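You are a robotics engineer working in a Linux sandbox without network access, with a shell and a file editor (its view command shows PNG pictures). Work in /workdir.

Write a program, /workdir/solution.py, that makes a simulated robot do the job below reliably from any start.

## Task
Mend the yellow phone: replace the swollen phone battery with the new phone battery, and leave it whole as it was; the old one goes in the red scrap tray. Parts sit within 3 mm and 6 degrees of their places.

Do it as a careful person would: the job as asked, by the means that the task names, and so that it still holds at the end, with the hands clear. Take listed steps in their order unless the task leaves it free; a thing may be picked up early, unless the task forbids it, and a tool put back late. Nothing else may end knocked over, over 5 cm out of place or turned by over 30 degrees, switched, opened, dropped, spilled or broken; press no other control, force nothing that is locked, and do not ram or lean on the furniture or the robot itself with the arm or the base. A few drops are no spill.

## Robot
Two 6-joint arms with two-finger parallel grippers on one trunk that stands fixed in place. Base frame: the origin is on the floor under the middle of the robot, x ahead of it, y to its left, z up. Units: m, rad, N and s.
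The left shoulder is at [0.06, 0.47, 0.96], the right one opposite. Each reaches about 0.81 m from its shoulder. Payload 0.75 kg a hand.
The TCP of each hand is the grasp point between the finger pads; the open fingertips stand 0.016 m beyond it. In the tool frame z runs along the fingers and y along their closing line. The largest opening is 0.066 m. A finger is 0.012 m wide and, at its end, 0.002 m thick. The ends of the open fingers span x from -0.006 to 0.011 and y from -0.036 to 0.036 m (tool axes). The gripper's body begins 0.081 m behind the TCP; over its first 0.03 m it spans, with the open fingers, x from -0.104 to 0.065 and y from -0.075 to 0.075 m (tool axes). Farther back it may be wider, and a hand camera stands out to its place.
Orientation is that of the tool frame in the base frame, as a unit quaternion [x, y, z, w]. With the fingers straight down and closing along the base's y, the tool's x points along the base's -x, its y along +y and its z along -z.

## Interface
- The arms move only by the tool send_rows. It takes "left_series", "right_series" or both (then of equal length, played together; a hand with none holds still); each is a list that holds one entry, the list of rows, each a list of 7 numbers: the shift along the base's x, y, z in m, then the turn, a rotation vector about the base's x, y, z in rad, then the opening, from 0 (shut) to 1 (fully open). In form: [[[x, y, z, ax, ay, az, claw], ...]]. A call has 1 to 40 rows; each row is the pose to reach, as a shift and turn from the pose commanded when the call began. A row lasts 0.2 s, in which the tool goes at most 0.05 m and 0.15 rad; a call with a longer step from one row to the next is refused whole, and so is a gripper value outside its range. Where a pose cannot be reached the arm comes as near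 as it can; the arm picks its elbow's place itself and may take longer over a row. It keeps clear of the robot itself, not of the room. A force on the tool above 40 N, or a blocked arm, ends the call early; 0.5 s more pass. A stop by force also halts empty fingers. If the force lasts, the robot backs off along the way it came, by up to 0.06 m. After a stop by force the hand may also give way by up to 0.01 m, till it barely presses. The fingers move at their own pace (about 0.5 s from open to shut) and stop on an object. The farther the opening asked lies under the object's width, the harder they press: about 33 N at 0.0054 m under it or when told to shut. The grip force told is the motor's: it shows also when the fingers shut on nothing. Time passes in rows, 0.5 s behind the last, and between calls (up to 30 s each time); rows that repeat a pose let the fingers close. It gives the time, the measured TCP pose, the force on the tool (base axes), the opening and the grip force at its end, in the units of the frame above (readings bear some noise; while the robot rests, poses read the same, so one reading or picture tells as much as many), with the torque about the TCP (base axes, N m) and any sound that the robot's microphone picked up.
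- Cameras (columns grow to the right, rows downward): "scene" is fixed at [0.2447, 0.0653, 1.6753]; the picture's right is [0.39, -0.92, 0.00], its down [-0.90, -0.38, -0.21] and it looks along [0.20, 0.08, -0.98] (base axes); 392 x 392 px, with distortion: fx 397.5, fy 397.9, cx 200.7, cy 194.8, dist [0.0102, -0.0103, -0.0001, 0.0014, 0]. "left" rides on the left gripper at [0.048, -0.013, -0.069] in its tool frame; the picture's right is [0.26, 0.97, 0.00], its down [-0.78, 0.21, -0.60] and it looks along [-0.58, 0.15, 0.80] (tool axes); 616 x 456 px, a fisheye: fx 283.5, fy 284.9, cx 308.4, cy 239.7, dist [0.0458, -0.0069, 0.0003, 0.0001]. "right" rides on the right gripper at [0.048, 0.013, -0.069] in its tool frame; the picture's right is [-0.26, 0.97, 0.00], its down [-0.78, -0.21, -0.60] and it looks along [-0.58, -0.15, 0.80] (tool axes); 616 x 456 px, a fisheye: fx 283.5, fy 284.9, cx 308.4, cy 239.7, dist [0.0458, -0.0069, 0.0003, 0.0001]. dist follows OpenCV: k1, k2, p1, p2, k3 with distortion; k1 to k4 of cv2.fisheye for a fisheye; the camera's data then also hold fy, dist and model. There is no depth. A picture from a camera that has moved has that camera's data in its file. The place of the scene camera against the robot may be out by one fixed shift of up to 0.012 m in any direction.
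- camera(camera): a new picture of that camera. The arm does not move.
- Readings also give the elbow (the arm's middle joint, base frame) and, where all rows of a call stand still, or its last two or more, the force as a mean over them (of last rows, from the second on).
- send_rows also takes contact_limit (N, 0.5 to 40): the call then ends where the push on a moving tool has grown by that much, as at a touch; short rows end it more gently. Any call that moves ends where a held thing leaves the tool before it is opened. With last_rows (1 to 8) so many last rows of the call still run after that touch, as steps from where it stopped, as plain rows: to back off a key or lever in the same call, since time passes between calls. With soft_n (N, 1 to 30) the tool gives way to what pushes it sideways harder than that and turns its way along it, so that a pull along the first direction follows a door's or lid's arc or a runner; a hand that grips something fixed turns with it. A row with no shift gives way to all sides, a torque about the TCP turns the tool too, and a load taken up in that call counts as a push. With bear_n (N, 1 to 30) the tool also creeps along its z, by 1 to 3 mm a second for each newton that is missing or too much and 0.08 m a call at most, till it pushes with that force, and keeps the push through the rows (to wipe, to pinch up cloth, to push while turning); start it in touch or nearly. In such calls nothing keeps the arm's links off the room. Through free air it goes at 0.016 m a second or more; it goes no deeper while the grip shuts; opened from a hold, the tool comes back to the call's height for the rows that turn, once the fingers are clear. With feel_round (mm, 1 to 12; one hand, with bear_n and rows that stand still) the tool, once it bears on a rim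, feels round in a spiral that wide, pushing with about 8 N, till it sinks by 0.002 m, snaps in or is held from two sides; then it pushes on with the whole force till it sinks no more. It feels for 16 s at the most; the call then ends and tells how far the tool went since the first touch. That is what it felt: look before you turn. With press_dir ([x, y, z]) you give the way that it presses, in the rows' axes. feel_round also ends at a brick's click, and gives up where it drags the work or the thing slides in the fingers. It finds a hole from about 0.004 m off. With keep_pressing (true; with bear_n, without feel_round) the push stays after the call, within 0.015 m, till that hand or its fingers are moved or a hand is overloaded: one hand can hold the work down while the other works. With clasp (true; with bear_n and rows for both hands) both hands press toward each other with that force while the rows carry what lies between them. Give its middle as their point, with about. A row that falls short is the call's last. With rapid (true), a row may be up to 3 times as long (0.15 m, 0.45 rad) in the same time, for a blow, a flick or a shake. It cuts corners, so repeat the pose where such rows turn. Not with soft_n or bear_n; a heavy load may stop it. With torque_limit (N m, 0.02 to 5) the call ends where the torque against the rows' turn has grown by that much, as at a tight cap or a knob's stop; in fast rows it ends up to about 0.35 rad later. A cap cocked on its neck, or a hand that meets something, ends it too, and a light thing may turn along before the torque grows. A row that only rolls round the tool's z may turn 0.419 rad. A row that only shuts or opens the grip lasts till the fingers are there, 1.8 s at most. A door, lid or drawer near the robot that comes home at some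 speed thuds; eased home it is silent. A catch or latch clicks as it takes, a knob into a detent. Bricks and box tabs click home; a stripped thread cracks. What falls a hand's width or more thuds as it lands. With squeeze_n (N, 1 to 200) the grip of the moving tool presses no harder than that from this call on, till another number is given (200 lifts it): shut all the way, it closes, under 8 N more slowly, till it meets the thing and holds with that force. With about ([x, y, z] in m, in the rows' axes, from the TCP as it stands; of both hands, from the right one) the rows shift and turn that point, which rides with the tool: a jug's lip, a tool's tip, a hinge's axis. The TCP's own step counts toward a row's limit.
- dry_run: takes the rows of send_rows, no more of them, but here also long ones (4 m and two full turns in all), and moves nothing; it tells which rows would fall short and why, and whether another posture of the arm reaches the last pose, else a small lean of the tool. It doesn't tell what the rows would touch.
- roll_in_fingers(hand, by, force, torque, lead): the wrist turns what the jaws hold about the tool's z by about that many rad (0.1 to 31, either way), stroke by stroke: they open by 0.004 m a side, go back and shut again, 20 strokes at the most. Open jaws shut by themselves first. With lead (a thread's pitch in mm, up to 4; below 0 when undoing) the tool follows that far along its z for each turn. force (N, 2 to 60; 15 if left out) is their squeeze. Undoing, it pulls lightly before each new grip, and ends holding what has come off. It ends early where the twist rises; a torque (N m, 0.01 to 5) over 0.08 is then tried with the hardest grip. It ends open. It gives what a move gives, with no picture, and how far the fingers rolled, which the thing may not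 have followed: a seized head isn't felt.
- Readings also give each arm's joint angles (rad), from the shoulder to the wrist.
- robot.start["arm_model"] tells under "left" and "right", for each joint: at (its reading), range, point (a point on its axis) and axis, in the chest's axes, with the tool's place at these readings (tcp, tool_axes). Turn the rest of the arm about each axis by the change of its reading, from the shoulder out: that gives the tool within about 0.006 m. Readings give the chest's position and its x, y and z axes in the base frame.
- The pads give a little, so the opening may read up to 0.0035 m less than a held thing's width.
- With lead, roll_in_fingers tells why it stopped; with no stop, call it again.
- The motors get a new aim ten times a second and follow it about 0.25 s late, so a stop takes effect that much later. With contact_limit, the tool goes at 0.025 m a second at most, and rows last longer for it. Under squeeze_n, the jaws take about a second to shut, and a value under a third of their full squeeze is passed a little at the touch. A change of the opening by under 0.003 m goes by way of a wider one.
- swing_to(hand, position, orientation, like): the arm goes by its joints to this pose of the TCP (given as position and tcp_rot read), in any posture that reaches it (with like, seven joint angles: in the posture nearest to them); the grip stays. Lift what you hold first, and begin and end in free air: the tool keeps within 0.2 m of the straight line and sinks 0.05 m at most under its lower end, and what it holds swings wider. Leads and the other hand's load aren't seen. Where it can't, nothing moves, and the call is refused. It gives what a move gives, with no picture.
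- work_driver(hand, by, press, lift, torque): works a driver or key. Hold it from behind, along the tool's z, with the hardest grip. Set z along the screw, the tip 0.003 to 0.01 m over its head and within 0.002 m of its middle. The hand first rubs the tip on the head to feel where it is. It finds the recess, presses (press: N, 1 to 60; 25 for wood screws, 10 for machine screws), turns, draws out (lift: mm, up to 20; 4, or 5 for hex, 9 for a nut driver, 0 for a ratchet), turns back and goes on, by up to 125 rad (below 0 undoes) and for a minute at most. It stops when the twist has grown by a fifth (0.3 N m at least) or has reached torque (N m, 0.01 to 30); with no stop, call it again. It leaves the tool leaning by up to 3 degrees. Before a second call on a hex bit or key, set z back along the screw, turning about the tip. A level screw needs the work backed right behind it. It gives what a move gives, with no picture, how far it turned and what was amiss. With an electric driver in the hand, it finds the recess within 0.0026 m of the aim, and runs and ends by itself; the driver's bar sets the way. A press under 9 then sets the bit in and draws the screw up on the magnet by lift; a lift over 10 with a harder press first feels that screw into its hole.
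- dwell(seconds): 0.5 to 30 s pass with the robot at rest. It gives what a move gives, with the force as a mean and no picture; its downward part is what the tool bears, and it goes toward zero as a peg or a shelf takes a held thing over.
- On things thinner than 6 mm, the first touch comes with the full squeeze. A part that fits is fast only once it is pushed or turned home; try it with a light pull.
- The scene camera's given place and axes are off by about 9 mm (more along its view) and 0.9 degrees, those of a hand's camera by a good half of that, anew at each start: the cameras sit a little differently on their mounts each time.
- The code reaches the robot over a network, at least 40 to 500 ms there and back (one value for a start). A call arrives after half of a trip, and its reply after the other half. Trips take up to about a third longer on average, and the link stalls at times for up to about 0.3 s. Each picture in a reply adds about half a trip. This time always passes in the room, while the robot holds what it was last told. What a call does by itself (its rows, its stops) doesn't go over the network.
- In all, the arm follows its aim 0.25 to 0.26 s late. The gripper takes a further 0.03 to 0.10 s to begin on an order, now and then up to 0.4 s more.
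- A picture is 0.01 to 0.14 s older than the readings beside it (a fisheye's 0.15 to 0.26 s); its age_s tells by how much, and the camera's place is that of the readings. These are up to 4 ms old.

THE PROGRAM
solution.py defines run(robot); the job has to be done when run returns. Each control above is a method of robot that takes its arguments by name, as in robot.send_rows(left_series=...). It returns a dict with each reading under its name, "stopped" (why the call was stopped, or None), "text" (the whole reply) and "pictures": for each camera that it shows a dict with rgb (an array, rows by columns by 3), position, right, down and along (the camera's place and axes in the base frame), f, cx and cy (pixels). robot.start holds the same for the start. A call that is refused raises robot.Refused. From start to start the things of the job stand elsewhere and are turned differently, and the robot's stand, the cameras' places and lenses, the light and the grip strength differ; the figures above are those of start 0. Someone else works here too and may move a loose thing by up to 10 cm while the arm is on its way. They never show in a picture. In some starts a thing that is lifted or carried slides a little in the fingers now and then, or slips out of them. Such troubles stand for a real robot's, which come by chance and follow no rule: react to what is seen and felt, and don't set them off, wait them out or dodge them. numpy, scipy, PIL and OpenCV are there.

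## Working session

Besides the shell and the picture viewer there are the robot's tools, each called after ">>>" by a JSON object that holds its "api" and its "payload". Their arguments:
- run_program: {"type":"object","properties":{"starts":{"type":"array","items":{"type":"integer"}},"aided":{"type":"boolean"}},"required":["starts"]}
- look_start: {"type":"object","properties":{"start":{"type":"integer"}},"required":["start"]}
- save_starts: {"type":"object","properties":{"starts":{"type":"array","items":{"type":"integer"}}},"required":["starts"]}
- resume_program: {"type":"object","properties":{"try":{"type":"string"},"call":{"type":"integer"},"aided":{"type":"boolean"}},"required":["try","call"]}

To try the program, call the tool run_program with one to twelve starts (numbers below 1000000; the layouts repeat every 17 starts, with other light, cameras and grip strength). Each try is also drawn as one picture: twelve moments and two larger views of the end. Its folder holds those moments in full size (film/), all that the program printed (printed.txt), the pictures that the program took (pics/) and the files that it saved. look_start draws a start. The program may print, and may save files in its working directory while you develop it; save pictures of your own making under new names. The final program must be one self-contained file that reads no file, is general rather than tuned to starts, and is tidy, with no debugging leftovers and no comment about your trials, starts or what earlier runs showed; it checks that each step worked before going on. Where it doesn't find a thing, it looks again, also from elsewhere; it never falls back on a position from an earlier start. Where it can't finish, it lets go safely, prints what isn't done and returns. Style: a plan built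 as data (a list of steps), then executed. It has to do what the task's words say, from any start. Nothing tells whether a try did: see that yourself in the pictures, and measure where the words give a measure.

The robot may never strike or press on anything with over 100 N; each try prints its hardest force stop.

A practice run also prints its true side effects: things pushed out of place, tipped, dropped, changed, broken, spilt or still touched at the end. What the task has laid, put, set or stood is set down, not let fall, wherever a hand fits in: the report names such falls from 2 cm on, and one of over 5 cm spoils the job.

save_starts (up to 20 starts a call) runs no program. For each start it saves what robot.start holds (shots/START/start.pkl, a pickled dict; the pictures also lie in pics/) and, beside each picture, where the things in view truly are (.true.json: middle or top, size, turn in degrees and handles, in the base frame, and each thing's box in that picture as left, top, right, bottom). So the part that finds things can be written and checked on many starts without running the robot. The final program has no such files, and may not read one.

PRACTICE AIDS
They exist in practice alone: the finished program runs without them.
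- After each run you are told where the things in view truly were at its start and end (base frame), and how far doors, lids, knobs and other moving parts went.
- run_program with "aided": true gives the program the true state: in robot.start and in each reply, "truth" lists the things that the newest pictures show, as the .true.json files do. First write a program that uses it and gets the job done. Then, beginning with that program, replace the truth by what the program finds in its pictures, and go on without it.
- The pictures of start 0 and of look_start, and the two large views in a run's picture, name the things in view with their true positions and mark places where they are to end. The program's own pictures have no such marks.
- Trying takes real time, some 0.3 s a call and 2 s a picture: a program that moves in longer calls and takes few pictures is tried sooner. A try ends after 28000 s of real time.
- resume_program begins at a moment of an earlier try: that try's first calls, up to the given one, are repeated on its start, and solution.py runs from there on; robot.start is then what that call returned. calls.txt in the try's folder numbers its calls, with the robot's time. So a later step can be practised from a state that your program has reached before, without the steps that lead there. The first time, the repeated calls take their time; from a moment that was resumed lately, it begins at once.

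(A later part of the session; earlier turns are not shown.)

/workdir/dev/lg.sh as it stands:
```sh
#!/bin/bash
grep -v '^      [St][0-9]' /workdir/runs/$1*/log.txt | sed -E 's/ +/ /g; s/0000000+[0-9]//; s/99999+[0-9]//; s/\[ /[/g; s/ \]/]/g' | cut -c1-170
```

>>> {"api": "run_program", "payload": {"starts": [1,2,4,6,7,9,11,12,13,14,15,16], "aided": true}}

```text
start 1: the program ran to its end; ended at 475 s after 321 calls; force stops 0; side effects: none; picture: runs/024_start1/film.png
truly, at the start (base frame, m): new phone battery middle [0.403, 0.015, 0.778], turned -116.0 degrees; phone back cover middle [0.495, 0.138, 0.787], turned -90.0 degrees; red scrap tray top [0.545, 0.008, 0.764], turned -90.0 degrees; battery rest middle [0.403, 0.015, 0.767], turned -116.0 degrees; red scrap tray middle [0.545, 0.008, 0.774], turned -90.0 degrees; microfibre cloth middle [0.447, 0.432, 0.761], its own corners [[0.548, 0.352, 0.761], [0.529, 0.528, 0.761], [0.352, 0.51, 0.761], [0.371, 0.334, 0.761]], 100% lying open; phone repair leaflet middle [0.736, 0.227, 0.893], turned -96.0 degrees
truly, at the end (base frame, m): phone back cover middle [0.495, 0.138, 0.787], turned -90.0 degrees; swollen phone battery middle [0.54, 0.003, 0.767], turned -112.0 degrees; red scrap tray top [0.545, 0.009, 0.764], turned -90.0 degrees; red scrap tray middle [0.545, 0.009, 0.774], turned -90.0 degrees; battery rest middle [0.403, 0.015, 0.767], turned -116.0 degrees; phone repair leaflet middle [0.736, 0.227, 0.893], turned -96.0 degrees; microfibre cloth middle [0.447, 0.432, 0.761], its own corners [[0.548, 0.352, 0.761], [0.529, 0.528, 0.761], [0.352, 0.51, 0.761], [0.371, 0.334, 0.761]], 100% lying open
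The battery is replaced and the phone is closed.

start 2: the program ran to its end; ended at 600 s after 338 calls; force stops 0; side effects: none; picture: runs/024_start2/film.png
truly, at the start (base frame, m): new phone battery middle [0.377, -0.011, 0.778], turned -87.0 degrees; phone back cover middle [0.495, 0.138, 0.787], turned -90.0 degrees; red scrap tray top [0.541, 0.004, 0.764], turned -93.0 degrees; battery rest middle [0.377, -0.011, 0.767], turned -87.0 degrees; red scrap tray middle [0.541, 0.004, 0.774], turned -93.0 degrees; microfibre cloth middle [0.447, 0.432, 0.761], its own corners [[0.547, 0.352, 0.761], [0.528, 0.528, 0.761], [0.352, 0.51, 0.761], [0.371, 0.334, 0.761]], 100% lying open
truly, at the end (base frame, m): phone back cover middle [0.495, 0.138, 0.787], turned -90.0 degrees; swollen phone battery middle [0.533, -0.001, 0.767], turned -116.0 degrees; red scrap tray top [0.54, 0.003, 0.764], turned -93.0 degrees; red scrap tray middle [0.54, 0.003, 0.774], turned -93.0 degrees; battery rest middle [0.377, -0.011, 0.767], turned -87.0 degrees; phone repair leaflet middle [0.758, 0.216, 0.893], turned -87.0 degrees; microfibre cloth middle [0.447, 0.432, 0.761], its own corners [[0.547, 0.352, 0.761], [0.528, 0.528, 0.761], [0.352, 0.51, 0.761], [0.371, 0.334, 0.761]], 100% lying open
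fit the new battery: the new battery is not where it should be
fit the charging coil plate: the charging coil plate is not seen in the hand
The battery is replaced and the phone is closed.

start 4: the program ran to its end; ended at 530 s after 364 calls; force stops 0; side effects: none; picture: runs/024_start4/film.png
truly, at the start (base frame, m): new phone battery middle [0.386, -0.003, 0.778], turned -101.0 degrees; phone back cover middle [0.495, 0.138, 0.787], turned -90.0 degrees; red scrap tray top [0.525, 0.007, 0.764], turned -90.0 degrees; battery rest middle [0.386, -0.003, 0.767], turned -101.0 degrees; microfibre cloth middle [0.447, 0.432, 0.761], its own corners [[0.548, 0.352, 0.761], [0.529, 0.528, 0.761], [0.352, 0.51, 0.761], [0.371, 0.334, 0.761]], 100% lying open; red scrap tray middle [0.525, 0.007, 0.774], turned -90.0 degrees
truly, at the end (base frame, m): phone back cover middle [0.495, 0.138, 0.787], turned -90.0 degrees; swollen phone battery middle [0.518, 0.003, 0.767], turned -112.0 degrees; red scrap tray top [0.525, 0.007, 0.764], turned -90.0 degrees; red scrap tray middle [0.525, 0.007, 0.774], turned -90.0 degrees; phone repair leaflet middle [0.728, 0.181, 0.893], turned -94.0 degrees; battery rest middle [0.386, -0.003, 0.767], turned -101.0 degrees; microfibre cloth middle [0.447, 0.432, 0.761], its own corners [[0.548, 0.352, 0.761], [0.529, 0.528, 0.761], [0.352, 0.51, 0.761], [0.371, 0.334, 0.761]], 100% lying open
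fit the new battery: out of reach
fit the new battery: out of reach
fit the new battery: the part slipped out of the fingers
The battery is replaced and the phone is closed.

start 6: the program ran to its end; ended at 552 s after 332 calls; force stops 0; side effects: none; picture: runs/024_start6/film.png
truly, at the start (base frame, m): new phone battery middle [0.408, -0.015, 0.778], turned -79.0 degrees; phone back cover middle [0.495, 0.138, 0.787], turned -90.0 degrees; red scrap tray top [0.54, 0.009, 0.764], turned -91.0 degrees; battery rest middle [0.408, -0.015, 0.767], turned -79.0 degrees; red scrap tray middle [0.54, 0.009, 0.774], turned -91.0 degrees; microfibre cloth middle [0.447, 0.432, 0.761], its own corners [[0.548, 0.352, 0.761], [0.529, 0.528, 0.761], [0.352, 0.51, 0.761], [0.371, 0.334, 0.761]], 100% lying open; phone repair leaflet middle [0.753, 0.214, 0.893], turned -94.0 degrees
truly, at the end (base frame, m): phone back cover middle [0.495, 0.138, 0.787], turned -90.0 degrees; swollen phone battery middle [0.534, 0.005, 0.767], turned -113.0 degrees; red scrap tray top [0.541, 0.011, 0.764], turned -91.0 degrees; red scrap tray middle [0.541, 0.011, 0.774], turned -91.0 degrees; battery rest middle [0.408, -0.015, 0.767], turned -79.0 degrees; phone repair leaflet middle [0.753, 0.214, 0.893], turned -94.0 degrees; microfibre cloth middle [0.447, 0.432, 0.761], its own corners [[0.548, 0.352, 0.761], [0.529, 0.528, 0.761], [0.352, 0.51, 0.761], [0.371, 0.334, 0.761]], 100% lying open
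fit the new battery: the new battery is not where it should be
fit the charging coil plate: the charging coil plate is not seen in the hand
fit the charging coil plate: the charging coil plate is not seen in the hand
The battery is replaced and the phone is closed.

start 7: the program ran to its end; ended at 542 s after 354 calls; force stops 0; side effects: none; picture: runs/024_start7/film.png
truly, at the start (base frame, m): new phone battery middle [0.402, 0.023, 0.778], turned -96.0 degrees; phone back cover middle [0.495, 0.138, 0.787], turned -90.0 degrees; red scrap tray top [0.534, 0.015, 0.764], turned -97.0 degrees; microfibre cloth middle [0.447, 0.432, 0.761], its own corners [[0.548, 0.352, 0.761], [0.529, 0.528, 0.761], [0.352, 0.51, 0.761], [0.371, 0.334, 0.761]], 100% lying open; battery rest middle [0.402, 0.023, 0.767], turned -96.0 degrees; phone repair leaflet middle [0.728, 0.162, 0.893], turned -92.0 degrees; red scrap tray middle [0.534, 0.015, 0.774], turned -97.0 degrees
truly, at the end (base frame, m): phone back cover middle [0.495, 0.138, 0.787], turned -90.0 degrees; swollen phone battery middle [0.528, 0.01, 0.767], turned -119.0 degrees; red scrap tray top [0.534, 0.013, 0.764], turned -97.0 degrees; red scrap tray middle [0.534, 0.013, 0.774], turned -97.0 degrees; battery rest middle [0.402, 0.023, 0.767], turned -96.0 degrees; phone repair leaflet middle [0.728, 0.162, 0.893], turned -92.0 degrees; microfibre cloth middle [0.447, 0.432, 0.761], its own corners [[0.548, 0.352, 0.761], [0.529, 0.528, 0.761], [0.352, 0.51, 0.761], [0.371, 0.334, 0.761]], 100% lying open
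put the swollen battery in the scrap tray: the scrap tray is not where it should be
fit the charging coil plate: the charging coil plate is not seen in the hand
The battery is replaced and the phone is closed.

start 9: the program ran to its end; ended at 376 s after 235 calls; force stops 0; side effects: none; picture: runs/024_start9/film.png
truly, at the start (base frame, m): new phone battery middle [0.347, 0.188, 0.778], turned -74.0 degrees; phone back cover middle [0.495, 0.238, 0.787], turned -90.0 degrees; red scrap tray top [0.526, 0.119, 0.764], turned -89.0 degrees; battery rest middle [0.347, 0.188, 0.767], turned -74.0 degrees; microfibre cloth middle [0.447, 0.532, 0.761], its own corners [[0.548, 0.452, 0.761], [0.529, 0.628, 0.761], [0.352, 0.61, 0.761], [0.371, 0.434, 0.761]], 100% lying open; red scrap tray middle [0.526, 0.119, 0.774], turned -89.0 degrees; phone repair leaflet middle [0.743, 0.266, 0.893], turned -84.0 degrees
truly, at the end (base frame, m): new phone battery middle [0.356, 0.145, 0.763], turned -76.0 degrees; charging coil plate middle [0.399, 0.34, 0.764], turned -90.0 degrees; battery connector middle [0.507, 0.316, 0.763], turned -91.0 degrees; phone back cover middle [0.502, 0.368, 0.767], turned -89.0 degrees; swollen phone battery middle [0.519, 0.113, 0.767], turned -111.0 degrees; red scrap tray top [0.526, 0.117, 0.764], turned -89.0 degrees; battery rest middle [0.347, 0.194, 0.767], turned -75.0 degrees; red scrap tray middle [0.526, 0.117, 0.774], turned -89.0 degrees; phone repair leaflet middle [0.743, 0.266, 0.893], turned -84.0 degrees; microfibre cloth middle [0.447, 0.532, 0.761], its own corners [[0.548, 0.452, 0.761], [0.529, 0.628, 0.761], [0.352, 0.61, 0.761], [0.371, 0.434, 0.761]], 100% lying open
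fit the new battery: the new battery is not where it should be
fit the new battery: the fingers do not get round the new battery
fit the new battery: the fingers do not get round the new battery
fit the new battery: the fingers do not get round the new battery
fit the new battery: the fingers do not get round the new battery
fit the new battery: the fingers do not get round the new battery
Not done: fit the new battery; plug in the battery connector; fit the charging coil plate; snap on the back cover; take the hand away

start 11: the program ran to its end; ended at 541 s after 300 calls; force stops 0; side effects: none; picture: runs/024_start11/film.png
truly, at the start (base frame, m): new phone battery middle [0.385, 0.041, 0.778], turned -110.0 degrees; phone back cover middle [0.495, 0.138, 0.787], turned -90.0 degrees; red scrap tray top [0.529, 0.005, 0.764], turned -91.0 degrees; battery rest middle [0.385, 0.041, 0.767], turned -110.0 degrees; microfibre cloth middle [0.447, 0.432, 0.761], its own corners [[0.548, 0.352, 0.761], [0.529, 0.528, 0.761], [0.352, 0.51, 0.761], [0.371, 0.334, 0.761]], 100% lying open; red scrap tray middle [0.529, 0.005, 0.774], turned -91.0 degrees; phone repair leaflet middle [0.723, 0.24, 0.893], turned -91.0 degrees
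truly, at the end (base frame, m): phone back cover middle [0.495, 0.138, 0.787], turned -90.0 degrees; swollen phone battery middle [0.524, 0.002, 0.767], turned -113.0 degrees; red scrap tray top [0.529, 0.004, 0.764], turned -91.0 degrees; red scrap tray middle [0.529, 0.004, 0.774], turned -91.0 degrees; battery rest middle [0.385, 0.041, 0.767], turned -110.0 degrees; phone repair leaflet middle [0.723, 0.24, 0.893], turned -91.0 degrees; microfibre cloth middle [0.447, 0.432, 0.761], its own corners [[0.548, 0.352, 0.761], [0.529, 0.528, 0.761], [0.352, 0.51, 0.761], [0.371, 0.334, 0.761]], 100% lying open
The battery is replaced and the phone is closed.

start 12: the program ran to its end; ended at 528 s after 320 calls; force stops 0; side effects: none; picture: runs/024_start12/film.png
truly, at the start (base frame, m): new phone battery middle [0.402, -0.012, 0.778], turned -83.0 degrees; phone back cover middle [0.495, 0.138, 0.787], turned -90.0 degrees; red scrap tray top [0.528, 0.031, 0.764], turned -88.0 degrees; battery rest middle [0.402, -0.012, 0.767], turned -83.0 degrees; red scrap tray middle [0.528, 0.031, 0.774], turned -88.0 degrees; microfibre cloth middle [0.447, 0.432, 0.761], its own corners [[0.547, 0.352, 0.761], [0.528, 0.528, 0.761], [0.352, 0.51, 0.761], [0.371, 0.334, 0.761]], 100% lying open
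truly, at the end (base frame, m): phone back cover middle [0.495, 0.138, 0.787], turned -90.0 degrees; swollen phone battery middle [0.523, 0.027, 0.767], turned -111.0 degrees; red scrap tray top [0.529, 0.032, 0.764], turned -88.0 degrees; red scrap tray middle [0.529, 0.032, 0.774], turned -88.0 degrees; phone repair leaflet middle [0.731, 0.215, 0.893], turned -88.0 degrees; battery rest middle [0.402, -0.012, 0.767], turned -83.0 degrees; microfibre cloth middle [0.447, 0.432, 0.761], its own corners [[0.547, 0.352, 0.761], [0.528, 0.528, 0.761], [0.352, 0.51, 0.761], [0.371, 0.334, 0.761]], 100% lying open
fit the new battery: the new battery is not where it should be
The battery is replaced and the phone is closed.

start 13: the program ran to its end; ended at 351 s after 176 calls; force stops 0; side effects: none; picture: runs/024_start13/film.png
truly, at the start (base frame, m): new phone battery middle [0.366, 0.018, 0.778], turned -128.0 degrees; phone back cover middle [0.495, 0.138, 0.787], turned -90.0 degrees; red scrap tray top [0.563, 0.017, 0.764], turned -76.0 degrees; battery rest middle [0.366, 0.018, 0.767], turned -128.0 degrees; microfibre cloth middle [0.447, 0.432, 0.761], its own corners [[0.547, 0.352, 0.761], [0.528, 0.528, 0.761], [0.352, 0.51, 0.761], [0.371, 0.334, 0.761]], 100% lying open; red scrap tray middle [0.563, 0.017, 0.774], turned -76.0 degrees; phone repair leaflet middle [0.764, 0.172, 0.893], turned -90.0 degrees
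truly, at the end (base frame, m): new phone battery middle [0.367, 0.018, 0.778], turned -127.0 degrees; charging coil plate middle [0.392, 0.232, 0.764], turned -89.0 degrees; battery connector middle [0.502, 0.213, 0.763], turned -90.0 degrees; phone back cover middle [0.489, 0.291, 0.767], turned -89.0 degrees; swollen phone battery middle [0.549, 0.011, 0.767], turned -99.0 degrees; red scrap tray top [0.563, 0.018, 0.764], turned -77.0 degrees; battery rest middle [0.366, 0.018, 0.767], turned -128.0 degrees; red scrap tray middle [0.563, 0.018, 0.774], turned -77.0 degrees; phone repair leaflet middle [0.764, 0.172, 0.893], turned -90.0 degrees
truly, parts that move: kitchen scale tare button slides from 0 (shut) to 2 (open) mm: -0 at the start, -0 to -0 on the way, -0 at the end
put the swollen battery in the scrap tray: the scrap tray is not where it should be
fit the new battery: the new battery is not where it should be
fit the new battery: out of reach
fit the new battery: out of reach
fit the new battery: out of reach
fit the new battery: out of reach
fit the new battery: out of reach
Not done: fit the new battery; plug in the battery connector; fit the charging coil plate; snap on the back cover; take the hand away

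start 14: the program ran to its end; ended at 503 s after 326 calls; force stops 0; side effects: none; picture: runs/024_start14/film.png
truly, at the start (base frame, m): new phone battery middle [0.412, 0.044, 0.778], turned -113.0 degrees; phone back cover middle [0.495, 0.138, 0.787], turned -90.0 degrees; red scrap tray top [0.546, 0.013, 0.764], turned -87.0 degrees; battery rest middle [0.412, 0.044, 0.767], turned -113.0 degrees; microfibre cloth middle [0.447, 0.432, 0.761], its own corners [[0.547, 0.352, 0.761], [0.528, 0.528, 0.761], [0.352, 0.51, 0.761], [0.371, 0.334, 0.761]], 100% lying open; red scrap tray middle [0.546, 0.013, 0.774], turned -87.0 degrees
truly, at the end (base frame, m): phone back cover middle [0.495, 0.138, 0.787], turned -90.0 degrees; swollen phone battery middle [0.541, 0.006, 0.767], turned -109.0 degrees; red scrap tray top [0.546, 0.013, 0.764], turned -87.0 degrees; red scrap tray middle [0.546, 0.013, 0.774], turned -87.0 degrees; battery rest middle [0.412, 0.044, 0.767], turned -113.0 degrees; phone repair leaflet middle [0.759, 0.174, 0.893], turned -93.0 degrees; microfibre cloth middle [0.447, 0.432, 0.761], its own corners [[0.547, 0.352, 0.761], [0.528, 0.528, 0.761], [0.352, 0.51, 0.761], [0.371, 0.334, 0.761]], 100% lying open
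The battery is replaced and the phone is closed.

start 15: the program ran to its end; ended at 598 s after 405 calls; force stops 0; side effects: none; picture: runs/024_start15/film.png
truly, at the start (base frame, m): new phone battery middle [0.347, 0.071, 0.778], turned -72.0 degrees; phone back cover middle [0.495, 0.138, 0.787], turned -90.0 degrees; red scrap tray top [0.541, 0.027, 0.764], turned -92.0 degrees; battery rest middle [0.347, 0.071, 0.767], turned -72.0 degrees; red scrap tray middle [0.541, 0.027, 0.774], turned -92.0 degrees; microfibre cloth middle [0.447, 0.432, 0.761], its own corners [[0.547, 0.352, 0.761], [0.528, 0.528, 0.761], [0.352, 0.51, 0.761], [0.371, 0.334, 0.761]], 100% lying open
truly, at the end (base frame, m): phone back cover middle [0.495, 0.138, 0.787], turned -90.0 degrees; swollen phone battery middle [0.533, 0.022, 0.767], turned -115.0 degrees; red scrap tray top [0.541, 0.027, 0.764], turned -92.0 degrees; red scrap tray middle [0.541, 0.027, 0.774], turned -92.0 degrees; phone repair leaflet middle [0.731, 0.166, 0.893], turned -94.0 degrees; battery rest middle [0.347, 0.071, 0.767], turned -72.0 degrees; microfibre cloth middle [0.447, 0.432, 0.761], its own corners [[0.547, 0.352, 0.761], [0.528, 0.528, 0.761], [0.352, 0.51, 0.761], [0.371, 0.334, 0.761]], 100% lying open
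fit the new battery: the phone is not seen clearly
plug in the battery connector: the hand does not come free
The battery is replaced and the phone is closed.

start 16: the program ran to its end; ended at 581 s after 369 calls; force stops 0; side effects: none; picture: runs/024_start16/film.png
truly, at the start (base frame, m): new phone battery middle [0.404, 0.029, 0.778], turned -93.0 degrees; phone back cover middle [0.495, 0.138, 0.787], turned -90.0 degrees; red scrap tray top [0.54, 0.033, 0.764], turned -107.0 degrees; battery rest middle [0.404, 0.029, 0.767], turned -93.0 degrees; red scrap tray middle [0.54, 0.033, 0.774], turned -107.0 degrees; microfibre cloth middle [0.447, 0.432, 0.761], its own corners [[0.548, 0.352, 0.761], [0.529, 0.528, 0.761], [0.352, 0.51, 0.761], [0.371, 0.334, 0.761]], 100% lying open
truly, at the end (base frame, m): phone back cover middle [0.495, 0.138, 0.787], turned -90.0 degrees; swollen phone battery middle [0.532, 0.028, 0.767], turned -128.0 degrees; red scrap tray top [0.538, 0.031, 0.764], turned -106.0 degrees; red scrap tray middle [0.538, 0.031, 0.774], turned -106.0 degrees; battery rest middle [0.404, 0.029, 0.767], turned -93.0 degrees; phone repair leaflet middle [0.755, 0.181, 0.893], turned -93.0 degrees; microfibre cloth middle [0.447, 0.432, 0.761], its own corners [[0.548, 0.352, 0.761], [0.529, 0.528, 0.761], [0.352, 0.51, 0.761], [0.371, 0.334, 0.761]], 100% lying open
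fit the new battery: the new battery is not where it should be
The battery is replaced and the phone is closed.
```

```bash
cd /workdir && for s in 9 13; do echo "=== $s"; dev/lg.sh 024_start$s | sed -n '/== step 7/,$p' | head -34; done; for s in 2 4 6 12 16; do echo "=== $s"; dev/lg.sh 024_start$s | sed -n '/== step 7/,/== step 8/p' | grep -E "loose|SETB" | head -12; done
```

```text
=== 9
== step 7 fit the new battery (call 141, t=212)
 loose@144 new battery False 1.00/0.08* [([0.347, 0.188, 0.778], 16.0, 0)]
 loose@147 new battery False 0.22/0.64* [([0.347, 0.188, 0.778], 16.0, 0)]
 loose@149 new battery [365.6 183.8 764.4] [14.9 0. 0.] 1.00/0.81* [([0.347, 0.188, 0.778], 16.0, 0)]
 open 50 49.9 [0.3 -0.3 0.4] [364.9 184.5 793.]
 loose@154 new battery [344.5 194. 761.] [13.5 -0. -0.] 1.00/0.95* [([0.347, 0.188, 0.778], 16.0, 0)]
 loose@159 new battery False 1.00/0.47* [([0.347, 0.185, 0.78], 15.0, 34)]
 ## SETBACK the new battery is not where it should be 
 ease [-0.7 0.3 5.1] [344.8 192.1 775.3]
== step 7 fit the new battery (call 161, t=248)
 loose@163 new battery [353. 140.6 766.8] [12.1 -0. -0.] 1.00/1.00* [([0.356, 0.145, 0.763], 14.0, 0)]
 loose@166 new battery [355.7 141.9 768.6] [12.2 0. -0.] 1.00/1.00* [([0.356, 0.145, 0.763], 14.0, 0)]
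 loose@168 new battery [355.6 142. 768.3] [12.1 -0. -0.] 1.00/1.00* [([0.356, 0.145, 0.763], 14.0, 0)]
 lower True [1. -0.7 3.7] [-0. 0.3 0.] [-0.9 1.2 5.]
 ## SETBACK the fingers do not get round the new battery 
 ease [-1.4 -0.2 7.] [356.7 141.3 767.5]
== step 7 fit the new battery (call 175, t=271)
 loose@177 new battery [355.8 141.7 771.8] [12. 0. 0.] 1.00/1.00* [([0.356, 0.145, 0.763], 14.0, 0)]
 loose@180 new battery [355.6 142. 768.8] [12.2 -0. -0.] 1.00/1.00* [([0.356, 0.145, 0.763], 14.0, 0)]
 loose@183 new battery [356.1 141.9 768.2] [12.2 -0. 0.] 1.00/1.00* [([0.356, 0.145, 0.763], 14.0, 0)]
 lower True [-0.3 0.4 3.8] [-0.1 0.2 0.2] [-0.4 0.8 4.1]
 ## SETBACK the fingers do not get round the new battery 
 ease [-0.5 1.3 4.5] [355.8 142.4 767.5]
== step 7 fit the new battery (call 188, t=294)
 loose@190 new battery [355.6 140.3 771.2] [12.2 0. 0.] 1.00/1.00* [([0.356, 0.145, 0.763], 14.0, 0)]
 loose@193 new battery [355.8 141.6 768.6] [12.3 -0. -0.] 1.00/1.00* [([0.356, 0.145, 0.763], 14.0, 0)]
 loose@195 new battery [355.8 142.2 768.1] [12.3 -0. -0.] 1.00/1.00* [([0.356, 0.145, 0.763], 14.0, 0)]
 lower True [0.2 -1. 3.2] [0.5 0.3 -0.1] [-1.3 0.2 10.]
 ## SETBACK the fingers do not get round the new battery 
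 ease [-1.2 1. 10.8] [356.3 141.1 766.8]
== step 7 fit the new battery (call 204, t=321)
 loose@206 new battery [356.7 141.5 770.2] [12.1 0. 0.] 1.00/1.00* [([0.356, 0.145, 0.763], 14.0, 0)]
 loose@209 new battery [355.9 142.2 768.4] [12.2 -0. -0.] 1.00/1.00* [([0.356, 0.145, 0.763], 14.0, 0)]
 loose@211 new battery [356.1 142.3 768.4] [12.2 -0. 0.] 1.00/1.00* [([0.356, 0.145, 0.763], 14.0, 0)]
=== 13
== step 7 fit the new battery (call 150, t=294)
 loose@153 new battery False 0.42/0.00* [([0.366, 0.018, 0.778], -38.0, 0)]
 loose@157 new battery [381. -18.9 758.5] [56.5 -0. -0.] 0.53/1.00* [([0.366, 0.018, 0.778], -38.0, 0)]
 open 50 49.8 [2.2 -2.9 -0.3] [384.1 -18.7 789.9]
 loose@163 new battery False 0.82/0.54* [([0.367, 0.018, 0.778], -37.0, 0)]
 ## SETBACK the new battery is not where it should be 
 ease [1.7 -3.7 0.5] [386.5 -16.7 787.8]
== step 7 fit the new battery (call 165, t=331)
 ## SETBACK out of reach 
 ease [2.4 -4.3 0.4] [385.6 -14.7 807.3]
== step 7 fit the new battery (call 167, t=335)
 ## SETBACK out of reach 
 ease [-1.5 2.9 -0.7] [385.2 -14.5 824.2]
== step 7 fit the new battery (call 169, t=338)
 ## SETBACK out of reach 
 ease [-1.2 3.3 -0.2] [385.4 -14.7 824.5]
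== step 7 fit the new battery (call 171, t=341)
 ## SETBACK out of reach 
 ease [-1.5 2.9 0.4] [385.8 -14.6 824.9]
== step 7 fit the new battery (call 173, t=344)
 ## SETBACK out of reach 
 ease [-1.6 1.3 -0.7] [385.9 -14.7 825.1]
== end (call 176, t=350)
=== 2
 loose@146 new battery False 0.50/0.00* [([0.377, -0.011, 0.778], 3.0, 0)]
 loose@151 new battery False 0.64/0.07* [([0.377, -0.011, 0.778], 3.0, 0)]
 loose@153 new battery [372.5 -5.4 795.5] [1.1 -0. 0.] 0.75/0.97* [([0.377, -0.011, 0.778], 3.0, 0)]
 loose@156 new battery False 0.89/0.65* [([0.377, -0.011, 0.778], 3.0, 0)]
 ## SETBACK the new battery is not where it should be 
 loose@160 new battery [378.8 -16.3 778.1] [2. -0. 0.] 1.00/1.00* [([0.377, -0.011, 0.778], 3.0, 0)]
 loose@163 new battery [379.1 -16.6 779.2] [1.9 -0. 0.] 1.00/1.00* [([0.377, -0.011, 0.778], 3.0, 0)]
 loose@165 new battery [379.1 -16.1 779.] [1.9 0. -0.] 1.00/1.00* [([0.377, -0.011, 0.778], 3.0, 0)]
=== 4
 loose@143 new battery False 1.00/0.11* [([0.386, -0.003, 0.778], -11.0, 0)]
 loose@146 new battery [393.2 -28.4 773.8] [78.7 -0. -0.] 0.36/1.00* [([0.386, -0.003, 0.778], -11.0, 0)]
 ## SETBACK out of reach 
 ## SETBACK out of reach 
 loose@152 new battery False 0.32/1.00* [([0.386, -0.003, 0.778], -11.0, 0)]
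 loose@153 new battery False 0.32/1.00* [([0.386, -0.003, 0.778], -11.0, 0)]
 loose@155 new battery [382.7 -3. 782.2] [-11.4 -0. -0.] 0.70/1.00* [([0.386, -0.003, 0.778], -11.0, 0)]
 loose@159 new battery [388. 0.2 782.4] [-11.8 0. -0.] 1.00/1.00* [([0.386, -0.003, 0.778], -11.0, 0)]
 loose@162 new battery [390.1 0.5 780.3] [-11.8 0. 0.] 1.00/1.00* [([0.386, -0.003, 0.778], -11.0, 0)]
 ## SETBACK the part slipped out of the fingers 
 loose@176 new battery [389.3 0.4 780.7] [-11.5 0. -0.] 1.00/1.00* [([0.387, -0.003, 0.778], -10.0, 0)]
 loose@183 new battery [390.7 0.1 779.9] [-11.4 0. 0.] 1.00/1.00* [([0.387, -0.003, 0.778], -10.0, 0)]
=== 6
 loose@162 new battery False 0.61/0.00* [([0.408, -0.015, 0.778], 11.0, 0)]
 loose@164 new battery [423.4 -17.4 758.] [13.6 0. -0.] 0.44/1.00* [([0.408, -0.015, 0.778], 11.0, 0)]
 loose@169 new battery False 1.00/0.64* [([0.408, -0.014, 0.779], 11.0, 4)]
 ## SETBACK the new battery is not where it should be 
 loose@173 new battery [412.6 -11.3 780.9] [17.3 0. 0.] 0.58/1.00* [([0.409, -0.014, 0.778], 11.0, 0)]
 loose@176 new battery [409.7 -13.4 782.4] [15.8 -0. 0.] 1.00/0.90* [([0.409, -0.014, 0.778], 11.0, 0)]
 loose@178 new battery [409.9 -13.5 782.6] [15.8 0. 0.] 1.00/0.95* [([0.409, -0.014, 0.778], 11.0, 0)]
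 loose@180 new battery [410.2 -14.1 782.2] [16.1 -0. 0.] 1.00/0.97* [([0.409, -0.014, 0.778], 11.0, 0)]
=== 12
 loose@135 new battery False 0.66/0.00* [([0.402, -0.012, 0.778], 7.0, 0)]
 loose@138 new battery [409.8 -10.4 758.1] [8.5 -0. -0.] 0.50/1.00* [([0.402, -0.012, 0.778], 7.0, 0)]
 loose@142 new battery False 1.00/0.58* [([0.402, -0.012, 0.778], 7.0, 0)]
 ## SETBACK the new battery is not where it should be 
 loose@147 new battery [409.8 -9.5 780.9] [9.2 0. 0.] 1.00/1.00* [([0.402, -0.012, 0.778], 7.0, 0)]
 loose@150 new battery [407.5 -9.7 780.2] [9.1 -0. 0.] 1.00/1.00* [([0.402, -0.012, 0.778], 7.0, 0)]
 loose@153 new battery [407.6 -9.5 780.5] [9. -0. -0.] 1.00/1.00* [([0.402, -0.012, 0.778], 7.0, 0)]
=== 16
 loose@136 new battery False 1.00/0.00* [([0.404, 0.029, 0.778], -3.0, 0)]
 loose@139 new battery [408.6 33.7 763.3] [-5.1 0. -0.] 0.60/0.77* [([0.404, 0.029, 0.778], -3.0, 0)]
 loose@143 new battery False 1.00/0.75* [([0.404, 0.029, 0.778], -3.0, 0)]
 ## SETBACK the new battery is not where it should be 
 loose@149 new battery [408.3 32.8 779.5] [-4.3 -0. 0.] 1.00/1.00* [([0.404, 0.029, 0.778], -3.0, 0)]
 loose@151 new battery [409.2 30.3 780.9] [-4.5 0. 0.] 1.00/1.00* [([0.404, 0.029, 0.778], -3.0, 0)]
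 loose@154 new battery [409.6 30.4 781.3] [-4.4 0. -0.] 1.00/1.00* [([0.404, 0.029, 0.778], -3.0, 0)]
```

```bash
cd /workdir && for s in 2 6 7; do echo "=== $s"; dev/lg.sh 024_start$s | sed -n '/== step 9/,/== step 10/p' | grep -E "held|SETB|against|lower|inphone" | head -32; done; echo; dev/lg.sh 024_start15 | grep -B7 -A12 SETB | cut -c1-120
```

```text
=== 2
 lower False [1. -1.6 0.1] [-0.6 -1.2 -0.2] [0.4 -0.9 1.]
 held@257 [-0.8 -0. 5.] [-0.4 1.3 -0.1] 0.85/0.92
 held@259 [-0.8 -0.1 5.1] [-0.4 1.4 0.2] 0.85/0.80*
 against [-0.7 2.9 21.7] [0.3 0.3 0.8]
 held@261 [-0.5 -0. 4.4] [0.8 0.2 1.2] 0.86/0.81*
 against [0.3 -1. 14.7] [1.4 -1.4 0.5]
 held@264 [-0.5 -0. 4.4] [0.8 0.2 1.2] 0.86/0.77*
 ## SETBACK the charging coil plate is not seen in the hand 
 held@269 [-0.8 -0. 5.1] [-0.6 1.3 -0.1] 0.85/0.80*
 against [-0.5 -0.7 21.8] [-1.5 0.9 -1.5]
 held@271 [-0.8 -0. 5.] [-0.4 1.3 0.2] 0.85/0.84*
 against [0.1 0.7 17.] [0.3 -0.2 0.2]
 lower True [0.7 -1.1 -0.3] [0.1 -0.7 -0.2] [-0.5 -0.9 7.7]
 held@277 [-0.9 -0.1 5.3] [-0.3 1.7 0.1] 0.85/0.87
 against [0.2 -0.8 -0.] [0.1 -0.1 0.1]
 inphone charging coil plate [0. -0.7 0.2] [0.4 0.1 0.4] 1.00/0.97 [([0.484, 0.138, 0.784], 0.0, 0)]
=== 6
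 lower False [-1. 1.9 -0.3] [0.7 -1.3 -0.1] [-0.1 0.3 0.5]
 held@258 [1.8 0.1 4.3] [-0.2 1.6 -0.9] 0.86/0.89
 held@261 [1.8 0.1 4.3] [-0.2 1.6 -0.9] 0.86/0.71*
 ## SETBACK the charging coil plate is not seen in the hand 
 held@265 [1.8 0.1 4.3] [-0.2 1.6 -0.9] 0.86/0.73*
 ## SETBACK the charging coil plate is not seen in the hand 
 held@268 [1.7 0.1 4.5] [-0.2 2. -0.7] 0.88/0.76*
 against [0.3 -1.2 22.3] [-0.5 0.4 0.8]
 lower True [1.2 -0.6 3.3] [1.1 0.6 0.2] [-2.3 1.7 4.3]
 held@274 [1.8 0. 4.3] [-0.2 1.5 -0.8] 0.86/0.77*
 against [1.3 -1. 3.3] [0.1 0.2 0.9]
 lower True [1. -1. 0.7] [1.5 0.9 0.2] [-0.4 -0.5 3.6]
 held@284 [1.8 0.1 4.3] [-0.4 1.1 -1.2] 0.86/0.85
 against [0.5 -0.9 0.6] [0. 0.4 1.2]
 inphone charging coil plate [-0.5 -0.6 1.] [0.5 0.3 0.3] 1.00/0.99 [([0.484, 0.138, 0.784], 1.0, 0)]
=== 7
 lower False [0.6 -0.3 0.5] [-0.6 -0.3 0.2] [-0.5 0.3 1.]
 held@269 [0.3 0. 4.4] [-0.2 0.4 0.1] 0.85/0.89
 held@271 [0.3 0. 4.5] [-0.2 0.7 0.3] 0.85/0.80*
 against [0.4 3.2 23.1] [-0.4 0.4 0.3]
 held@273 [0.3 0. 4.5] [-0.2 0.7 0.3] 0.86/0.76*
 ## SETBACK the charging coil plate is not seen in the hand 
 held@276 [0.5 0.1 4.] [0. 0.1 0.4] 0.86/0.81*
 against [-0.2 -0.9 22.1] [0.4 -0.6 0.]
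 lower True [1.1 -1.7 6.4] [0.3 -0.9 -0.1] [0.4 0.5 4.]
 held@285 [0.5 0.1 4.] [-0.4 -0.5 -0.1] 0.85/0.80*
 against [1.2 -2.1 6.3] [-0.4 -1.4 -0.1]
 lower True [-0.6 0.2 2.] [-0.3 0.2 -0.] [-3.9 2.2 6.]
 held@295 [0.4 0. 4.2] [-0.3 -0.2 -0.2] 0.85/0.80*
 against [-1. 0.6 2.1] [0.1 0.6 -0.1]
 lower True [0.7 -0.4 -0.3] [0.2 0.2 0.] [-2.5 -0.6 5.]
 held@308 [0.2 0. 4.4] [-0.3 0.3 -0.] 0.85/0.84*
 against [0.7 -0.8 -0.] [-0.1 0.7 0.2]
 inphone charging coil plate [0. -0.8 1.] [-0.2 0.4 0.2] 1.00/0.94 [([0.484, 0.137, 0.784], 0.0, 0)]

 loose@161 new battery [350.3 77.6 783.1] [22.4 0. 0.] 1.00/1.00* [([0.347, 0.071, 0.778], 18.0, 0)]
 loose@164 new battery [349.9 76.5 783.1] [21.9 -0. 0.] 1.00/1.00* [([0.347, 0.071, 0.778], 18.0, 0)]
 lower False [-0.6 0.2 0.6] [-0.4 1.5 0.1] [-1.8 1.4 0.7]
 open 0 38.6 [-1.4 0.4 1.1] [350.1 77.3 778.7]
 rose [351.4 77.6 805.3]
 held@175 [-0.7 0.1 4.8] [-0.3 -1.9 0.2] 0.73/0.94
 held@180 [-0.8 0.1 5.2] [0.2 -2.3 -0.] 0.75/0.98
 ## SETBACK the phone is not seen clearly 0.47/0.64*
 ease [1.5 -0.6 -2.3] [487.8 150.6 796.1]
== step 7 fit the new battery (call 182, t=288)
 held@184 [-0.5 0.2 5.3] [0.2 -2.2 -0.9] 0.73/0.94
 phone@184 [498.1 141.9 782.] [3.6 0. -0.] 0.44/0.90* tilt [3.9 -4. 0.5]
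 against [3.4 9.1 16.9] [2.7 -0.2 -0.4]
 held@187 [-0.6 0.1 5.1] [0.2 -2.1 -0.4] 0.73/0.96
 phone@187 [497.2 141.8 782.1] [3.5 -0. -0.] 0.60/0.96 tilt [4.2 -4. 0.5]
 against [0.6 0.2 12.2] [-0.2 0.5 0.8]
 lower True [0.6 -0.3 0.6] [0.9 0.6 -0.3] [-0.7 1.6 4.1]
 held@194 [-0.1 0. 5.2] [0.2 -1. -1.3] 0.73/0.91
 phone@194 [497.5 141.9 781.8] [3.6 -0. -0.] 0.62/0.88 tilt [4.2 -4. 0.5]
 against [0.9 -0.5 1.] [-0.4 1.7 0.1]
--
 phone@230 [498.3 139.8 781.9] [3.1 -0. -0.] 0.41/0.93 tilt [4.2 -4. 0.5]
 against [0.2 -0.2 0.6] [0.2 1.2 1.1]
 press from [524.4 141.1 788.5]
 press 13.0 [-3.9 1.7 13.3] [524.4 141.2 788.4] [0. 12. 0. -3. -6. 0.]
 ease [-4.6 1.3 5.7] [524.2 141.2 788.5]
 open 33 33.9 [2.4 -1.1 6.1] [524.3 141.4 784.9]
 !! 235 stopped in row 2 (left hand): the held thing left the tool; the commanded pose is now the measured one ['stopped
 ## SETBACK the hand does not come free 
 ease [1.9 -0.7 -0.7] [524.1 141.8 786.6]
== step 8 plug in the battery connector (call 237, t=361)
 open 34 33.9 [3.4 -2.4 -1.3] [525.4 141.1 826.6]
 loose@240 battery connector [519.2 141.2 794.] [2.9 -0.5 0.8] 1.00/1.00* [([0.517, 0.138, 0.787], 0.0, 0)]
 loose@243 battery connector [519.5 141.9 793.] [3.3 -1.1 0.5] 1.00/1.00* [([0.517, 0.138, 0.787], 0.0, 0)]
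 lower False [0.8 -0.4 0.2] [0.6 0. 0.] [0.8 0. 0.1]
 open 0 22.8 [-1.1 1.1 0.6] [524.1 142. 789.7]
 !! 251 None ['heard: pop']
 rose [522.9 142. 805.5]
 held@253 [-4.5 -0. 3.] [0.3 0.3 -0.5] 0.76/0.97
 held@255 [-4.5 -0. 3.] [0.4 0.4 -0.2] 0.76/0.97
 phone@255 [498.6 140.1 781.1] [3.2 0. 0.] 0.42/0.99 tilt [4.1 -4.5 0.5]
```

```bash
cd /workdir && python dev/z.py COIL 40 4 024_start6:258 024_start6:261 024_start2:264 024_start7:273 2>&1 | tail -3; cat dev/z.py; grep -n -B14 -A8 "held thing left" runs/024_start15/log.txt | cut -c1-260 | sed -E 's/ +/ /g'
```

```text
  File "<string>", line 372, in best
  File "<string>", line 369, in top
AttributeError: 'numpy.ndarray' object has no attribute 'edges'
# z.py THING half scale run:n ...   zoom on best fit of thing
import sys; sys.path.insert(0,'/workdir/dev')
from v import *
np.set_printoptions(suppress=True)
th=globals()[sys.argv[1]]; half,sc=int(sys.argv[2]),int(sys.argv[3]); ims=[]
for a in sys.argv[4:]:
    r,n=a.split(':'); r=glob.glob('/workdir/runs/%s*'%r)[0].split('/')[-1]; v=load_view(r,int(n)); d=v.d
    T=d['hand']@d['in_hand'] if d['held']==th.name else d['places']['phone']@th.home if th.name in d['fitted'] else d['places'].get(th.name,true_pose(v.truth,th))
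    m=v.best(th.edges,[T]); print(a,'%.2f/%.2f'%(m.shown,m.agree))
    im=draw(v,[(th.edges,m.place,[])],sc=sc); c=(np.array([616,456])-v.project(m.place[:3,3]))*sc
    ims.append(cv2.getRectSubPix(np.clip(im*1.3,0,255).astype(np.uint8),(2*half*sc,2*half*sc),tuple(map(float,c))))
cols=min(3,len(ims))
while len(ims)%cols: ims.append(ims[0]*0)
cv2.imwrite('/workdir/w/m.png',np.vstack([np.hstack(ims[i:i+cols]) for i in range(0,len(ims),cols)]))
281- t226 [ 2.3 -1.2 -0.1] [-0.1 -0.3 0. ] F [ 1.2 -1.5 1.3] z794.6 g22.8
282- t227 [ 0.1 0.2 -0.2] [0.2 0.2 0. ] F [-1.4 0.2 0.5] z794.4 g22.8
283- t228 [-0.6 0.2 -0.7] [0.2 0.4 0.1] F [-2.8 1.7 1.6] z789.7 g22.8
284- !! 229 None ['heard: snap']
285- t229 [-0.6 -0.1 1.9] [ 0.2 0.6 -0. ] F [-3.4 1.6 7.8] z788.5 g22.8
286- lower True [-0.6 -0.1 1. ] [ 0.2 0.6 -0. ] [-3.4 1.6 7.8]
287- held@230 [-4.2 -0.1 4.9] [ 0.2 -0.8 1.4] 0.76/1.00
288- phone@230 [498.3 139.8 781.9] [ 3.1 -0. -0. ] 0.41/0.93 tilt [ 4.2 -4. 0.5]
289- against [ 0.2 -0.2 0.6] [0.2 1.2 1.1]
290- press from [524.4 141.1 788.5]
291- press 13.0 [-3.9 1.7 13.3] [524.4 141.2 788.4] [ 0. 12. 0. -3. -6. 0.]
292- ease [-4.6 1.3 5.7] [524.2 141.2 788.5]
293- open 33 33.9 [ 2.4 -1.1 6.1] [524.3 141.4 784.9]
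294- S234 [-0.7 -0.1 -5.2] [0. 0.2 0.3] F [ 0.7 -0.2 -5.5] z785.7 g33.9
295: !! 235 stopped in row 2 (left hand): the held thing left the tool; the commanded pose is now the measured one ['stopped in row 2 (left hand): the held thing left the tool; the commanded pose is now the measured one']
296- S235 [ 0.4 0.6 -5.1] [ 0.2 -0.1 -0. ] F [ 2. -2.2 0.5] z786.6 g32.7
297- ## SETBACK the hand does not come free 
298- ease [ 1.9 -0.7 -0.7] [524.1 141.8 786.6]
299- S237 [ 0.1 1.1 -5.4] [ 0.6 0.3 -0.3] F [ 1.2 -1.6 -1.7] z814.6 g32.7
300-== step 8 plug in the battery connector (call 237, t=361)
301- S238 [0.8 0.4 0.8] [-0.1 -0.1 0. ] F [ 3.3 -1.6 -0.7] z824.2 g32.7
302- open 34 33.9 [ 3.4 -2.4 -1.3] [525.4 141.1 826.6]
303- loose@240 battery connector [519.2 141.2 794. ] [ 2.9 -0.5 0.8] 1.00/1.00* [([0.517, 0.138, 0.787], 0.0, 0)]
```

View /workdir/w/m.png

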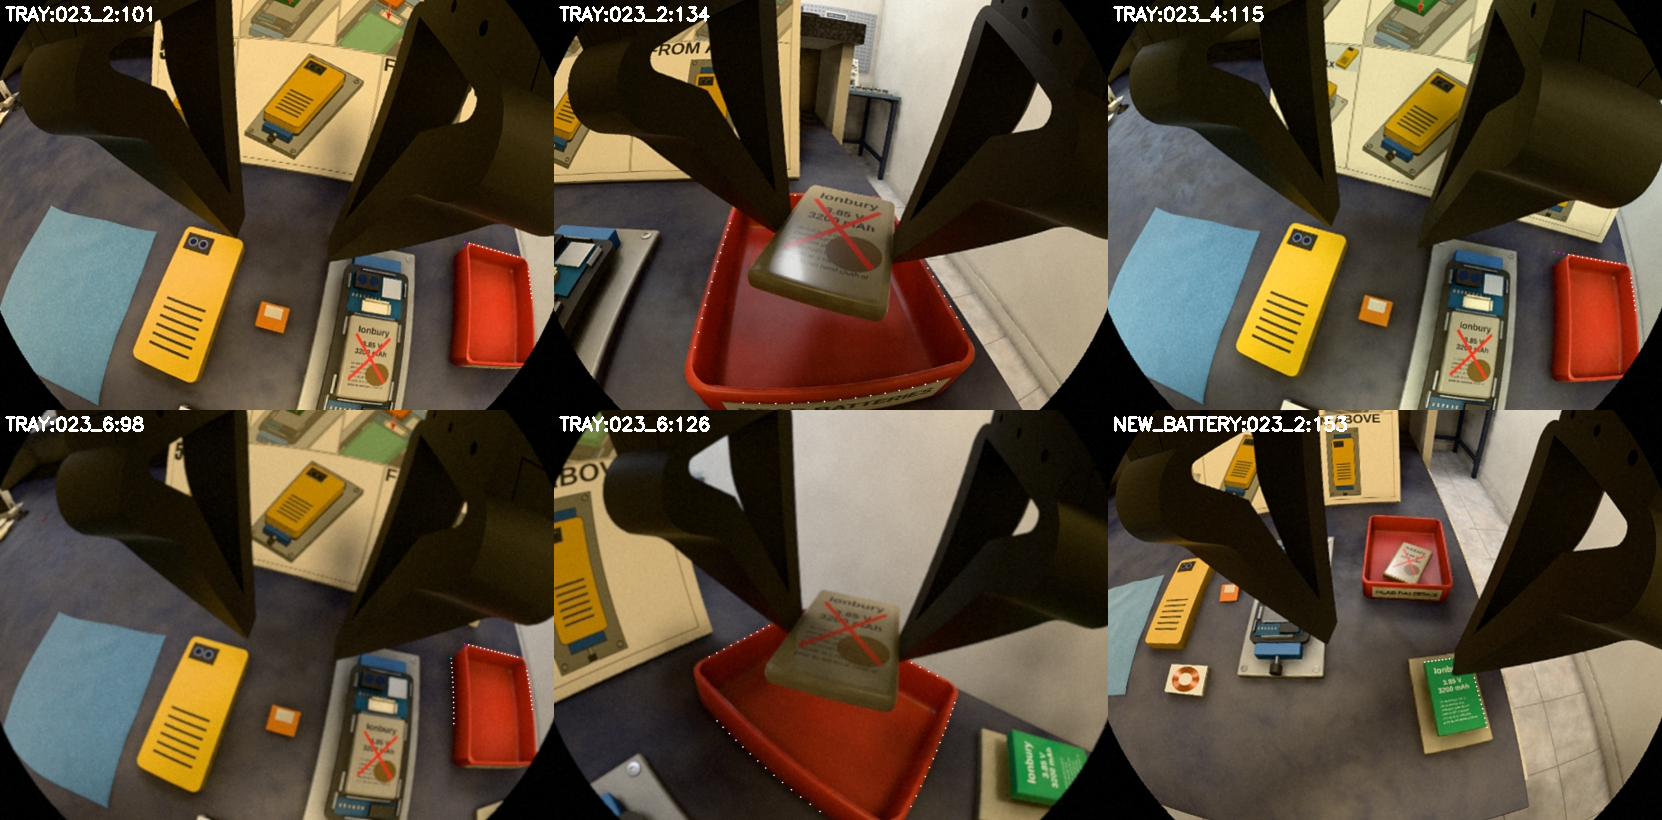

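```bash
cd /workdir && sed -i 's/v.best(th.edges,/v.best(th,/' dev/z.py && python dev/z.py COIL 85 3 024_start6:258 024_start6:261 024_start2:264 2>&1 | tail -3
```

```text
024_start6:258 0.85/0.89
024_start6:261 0.86/0.71
024_start2:264 0.85/0.77
```

View /workdir/w/m.png

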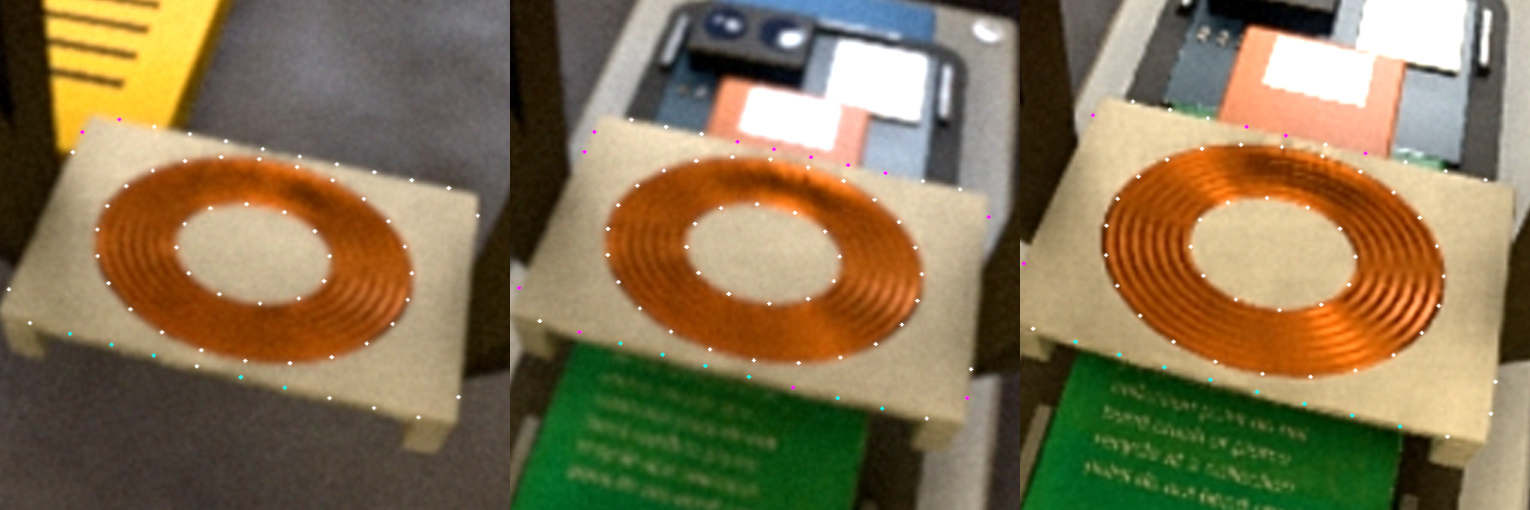

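```bash
cd /workdir && python dev/v.py 024_start9 3 0.85 149 154 024_start13:157 024_start6:164 024_start12:138 024_start16:139
```

```text
(no output)
```

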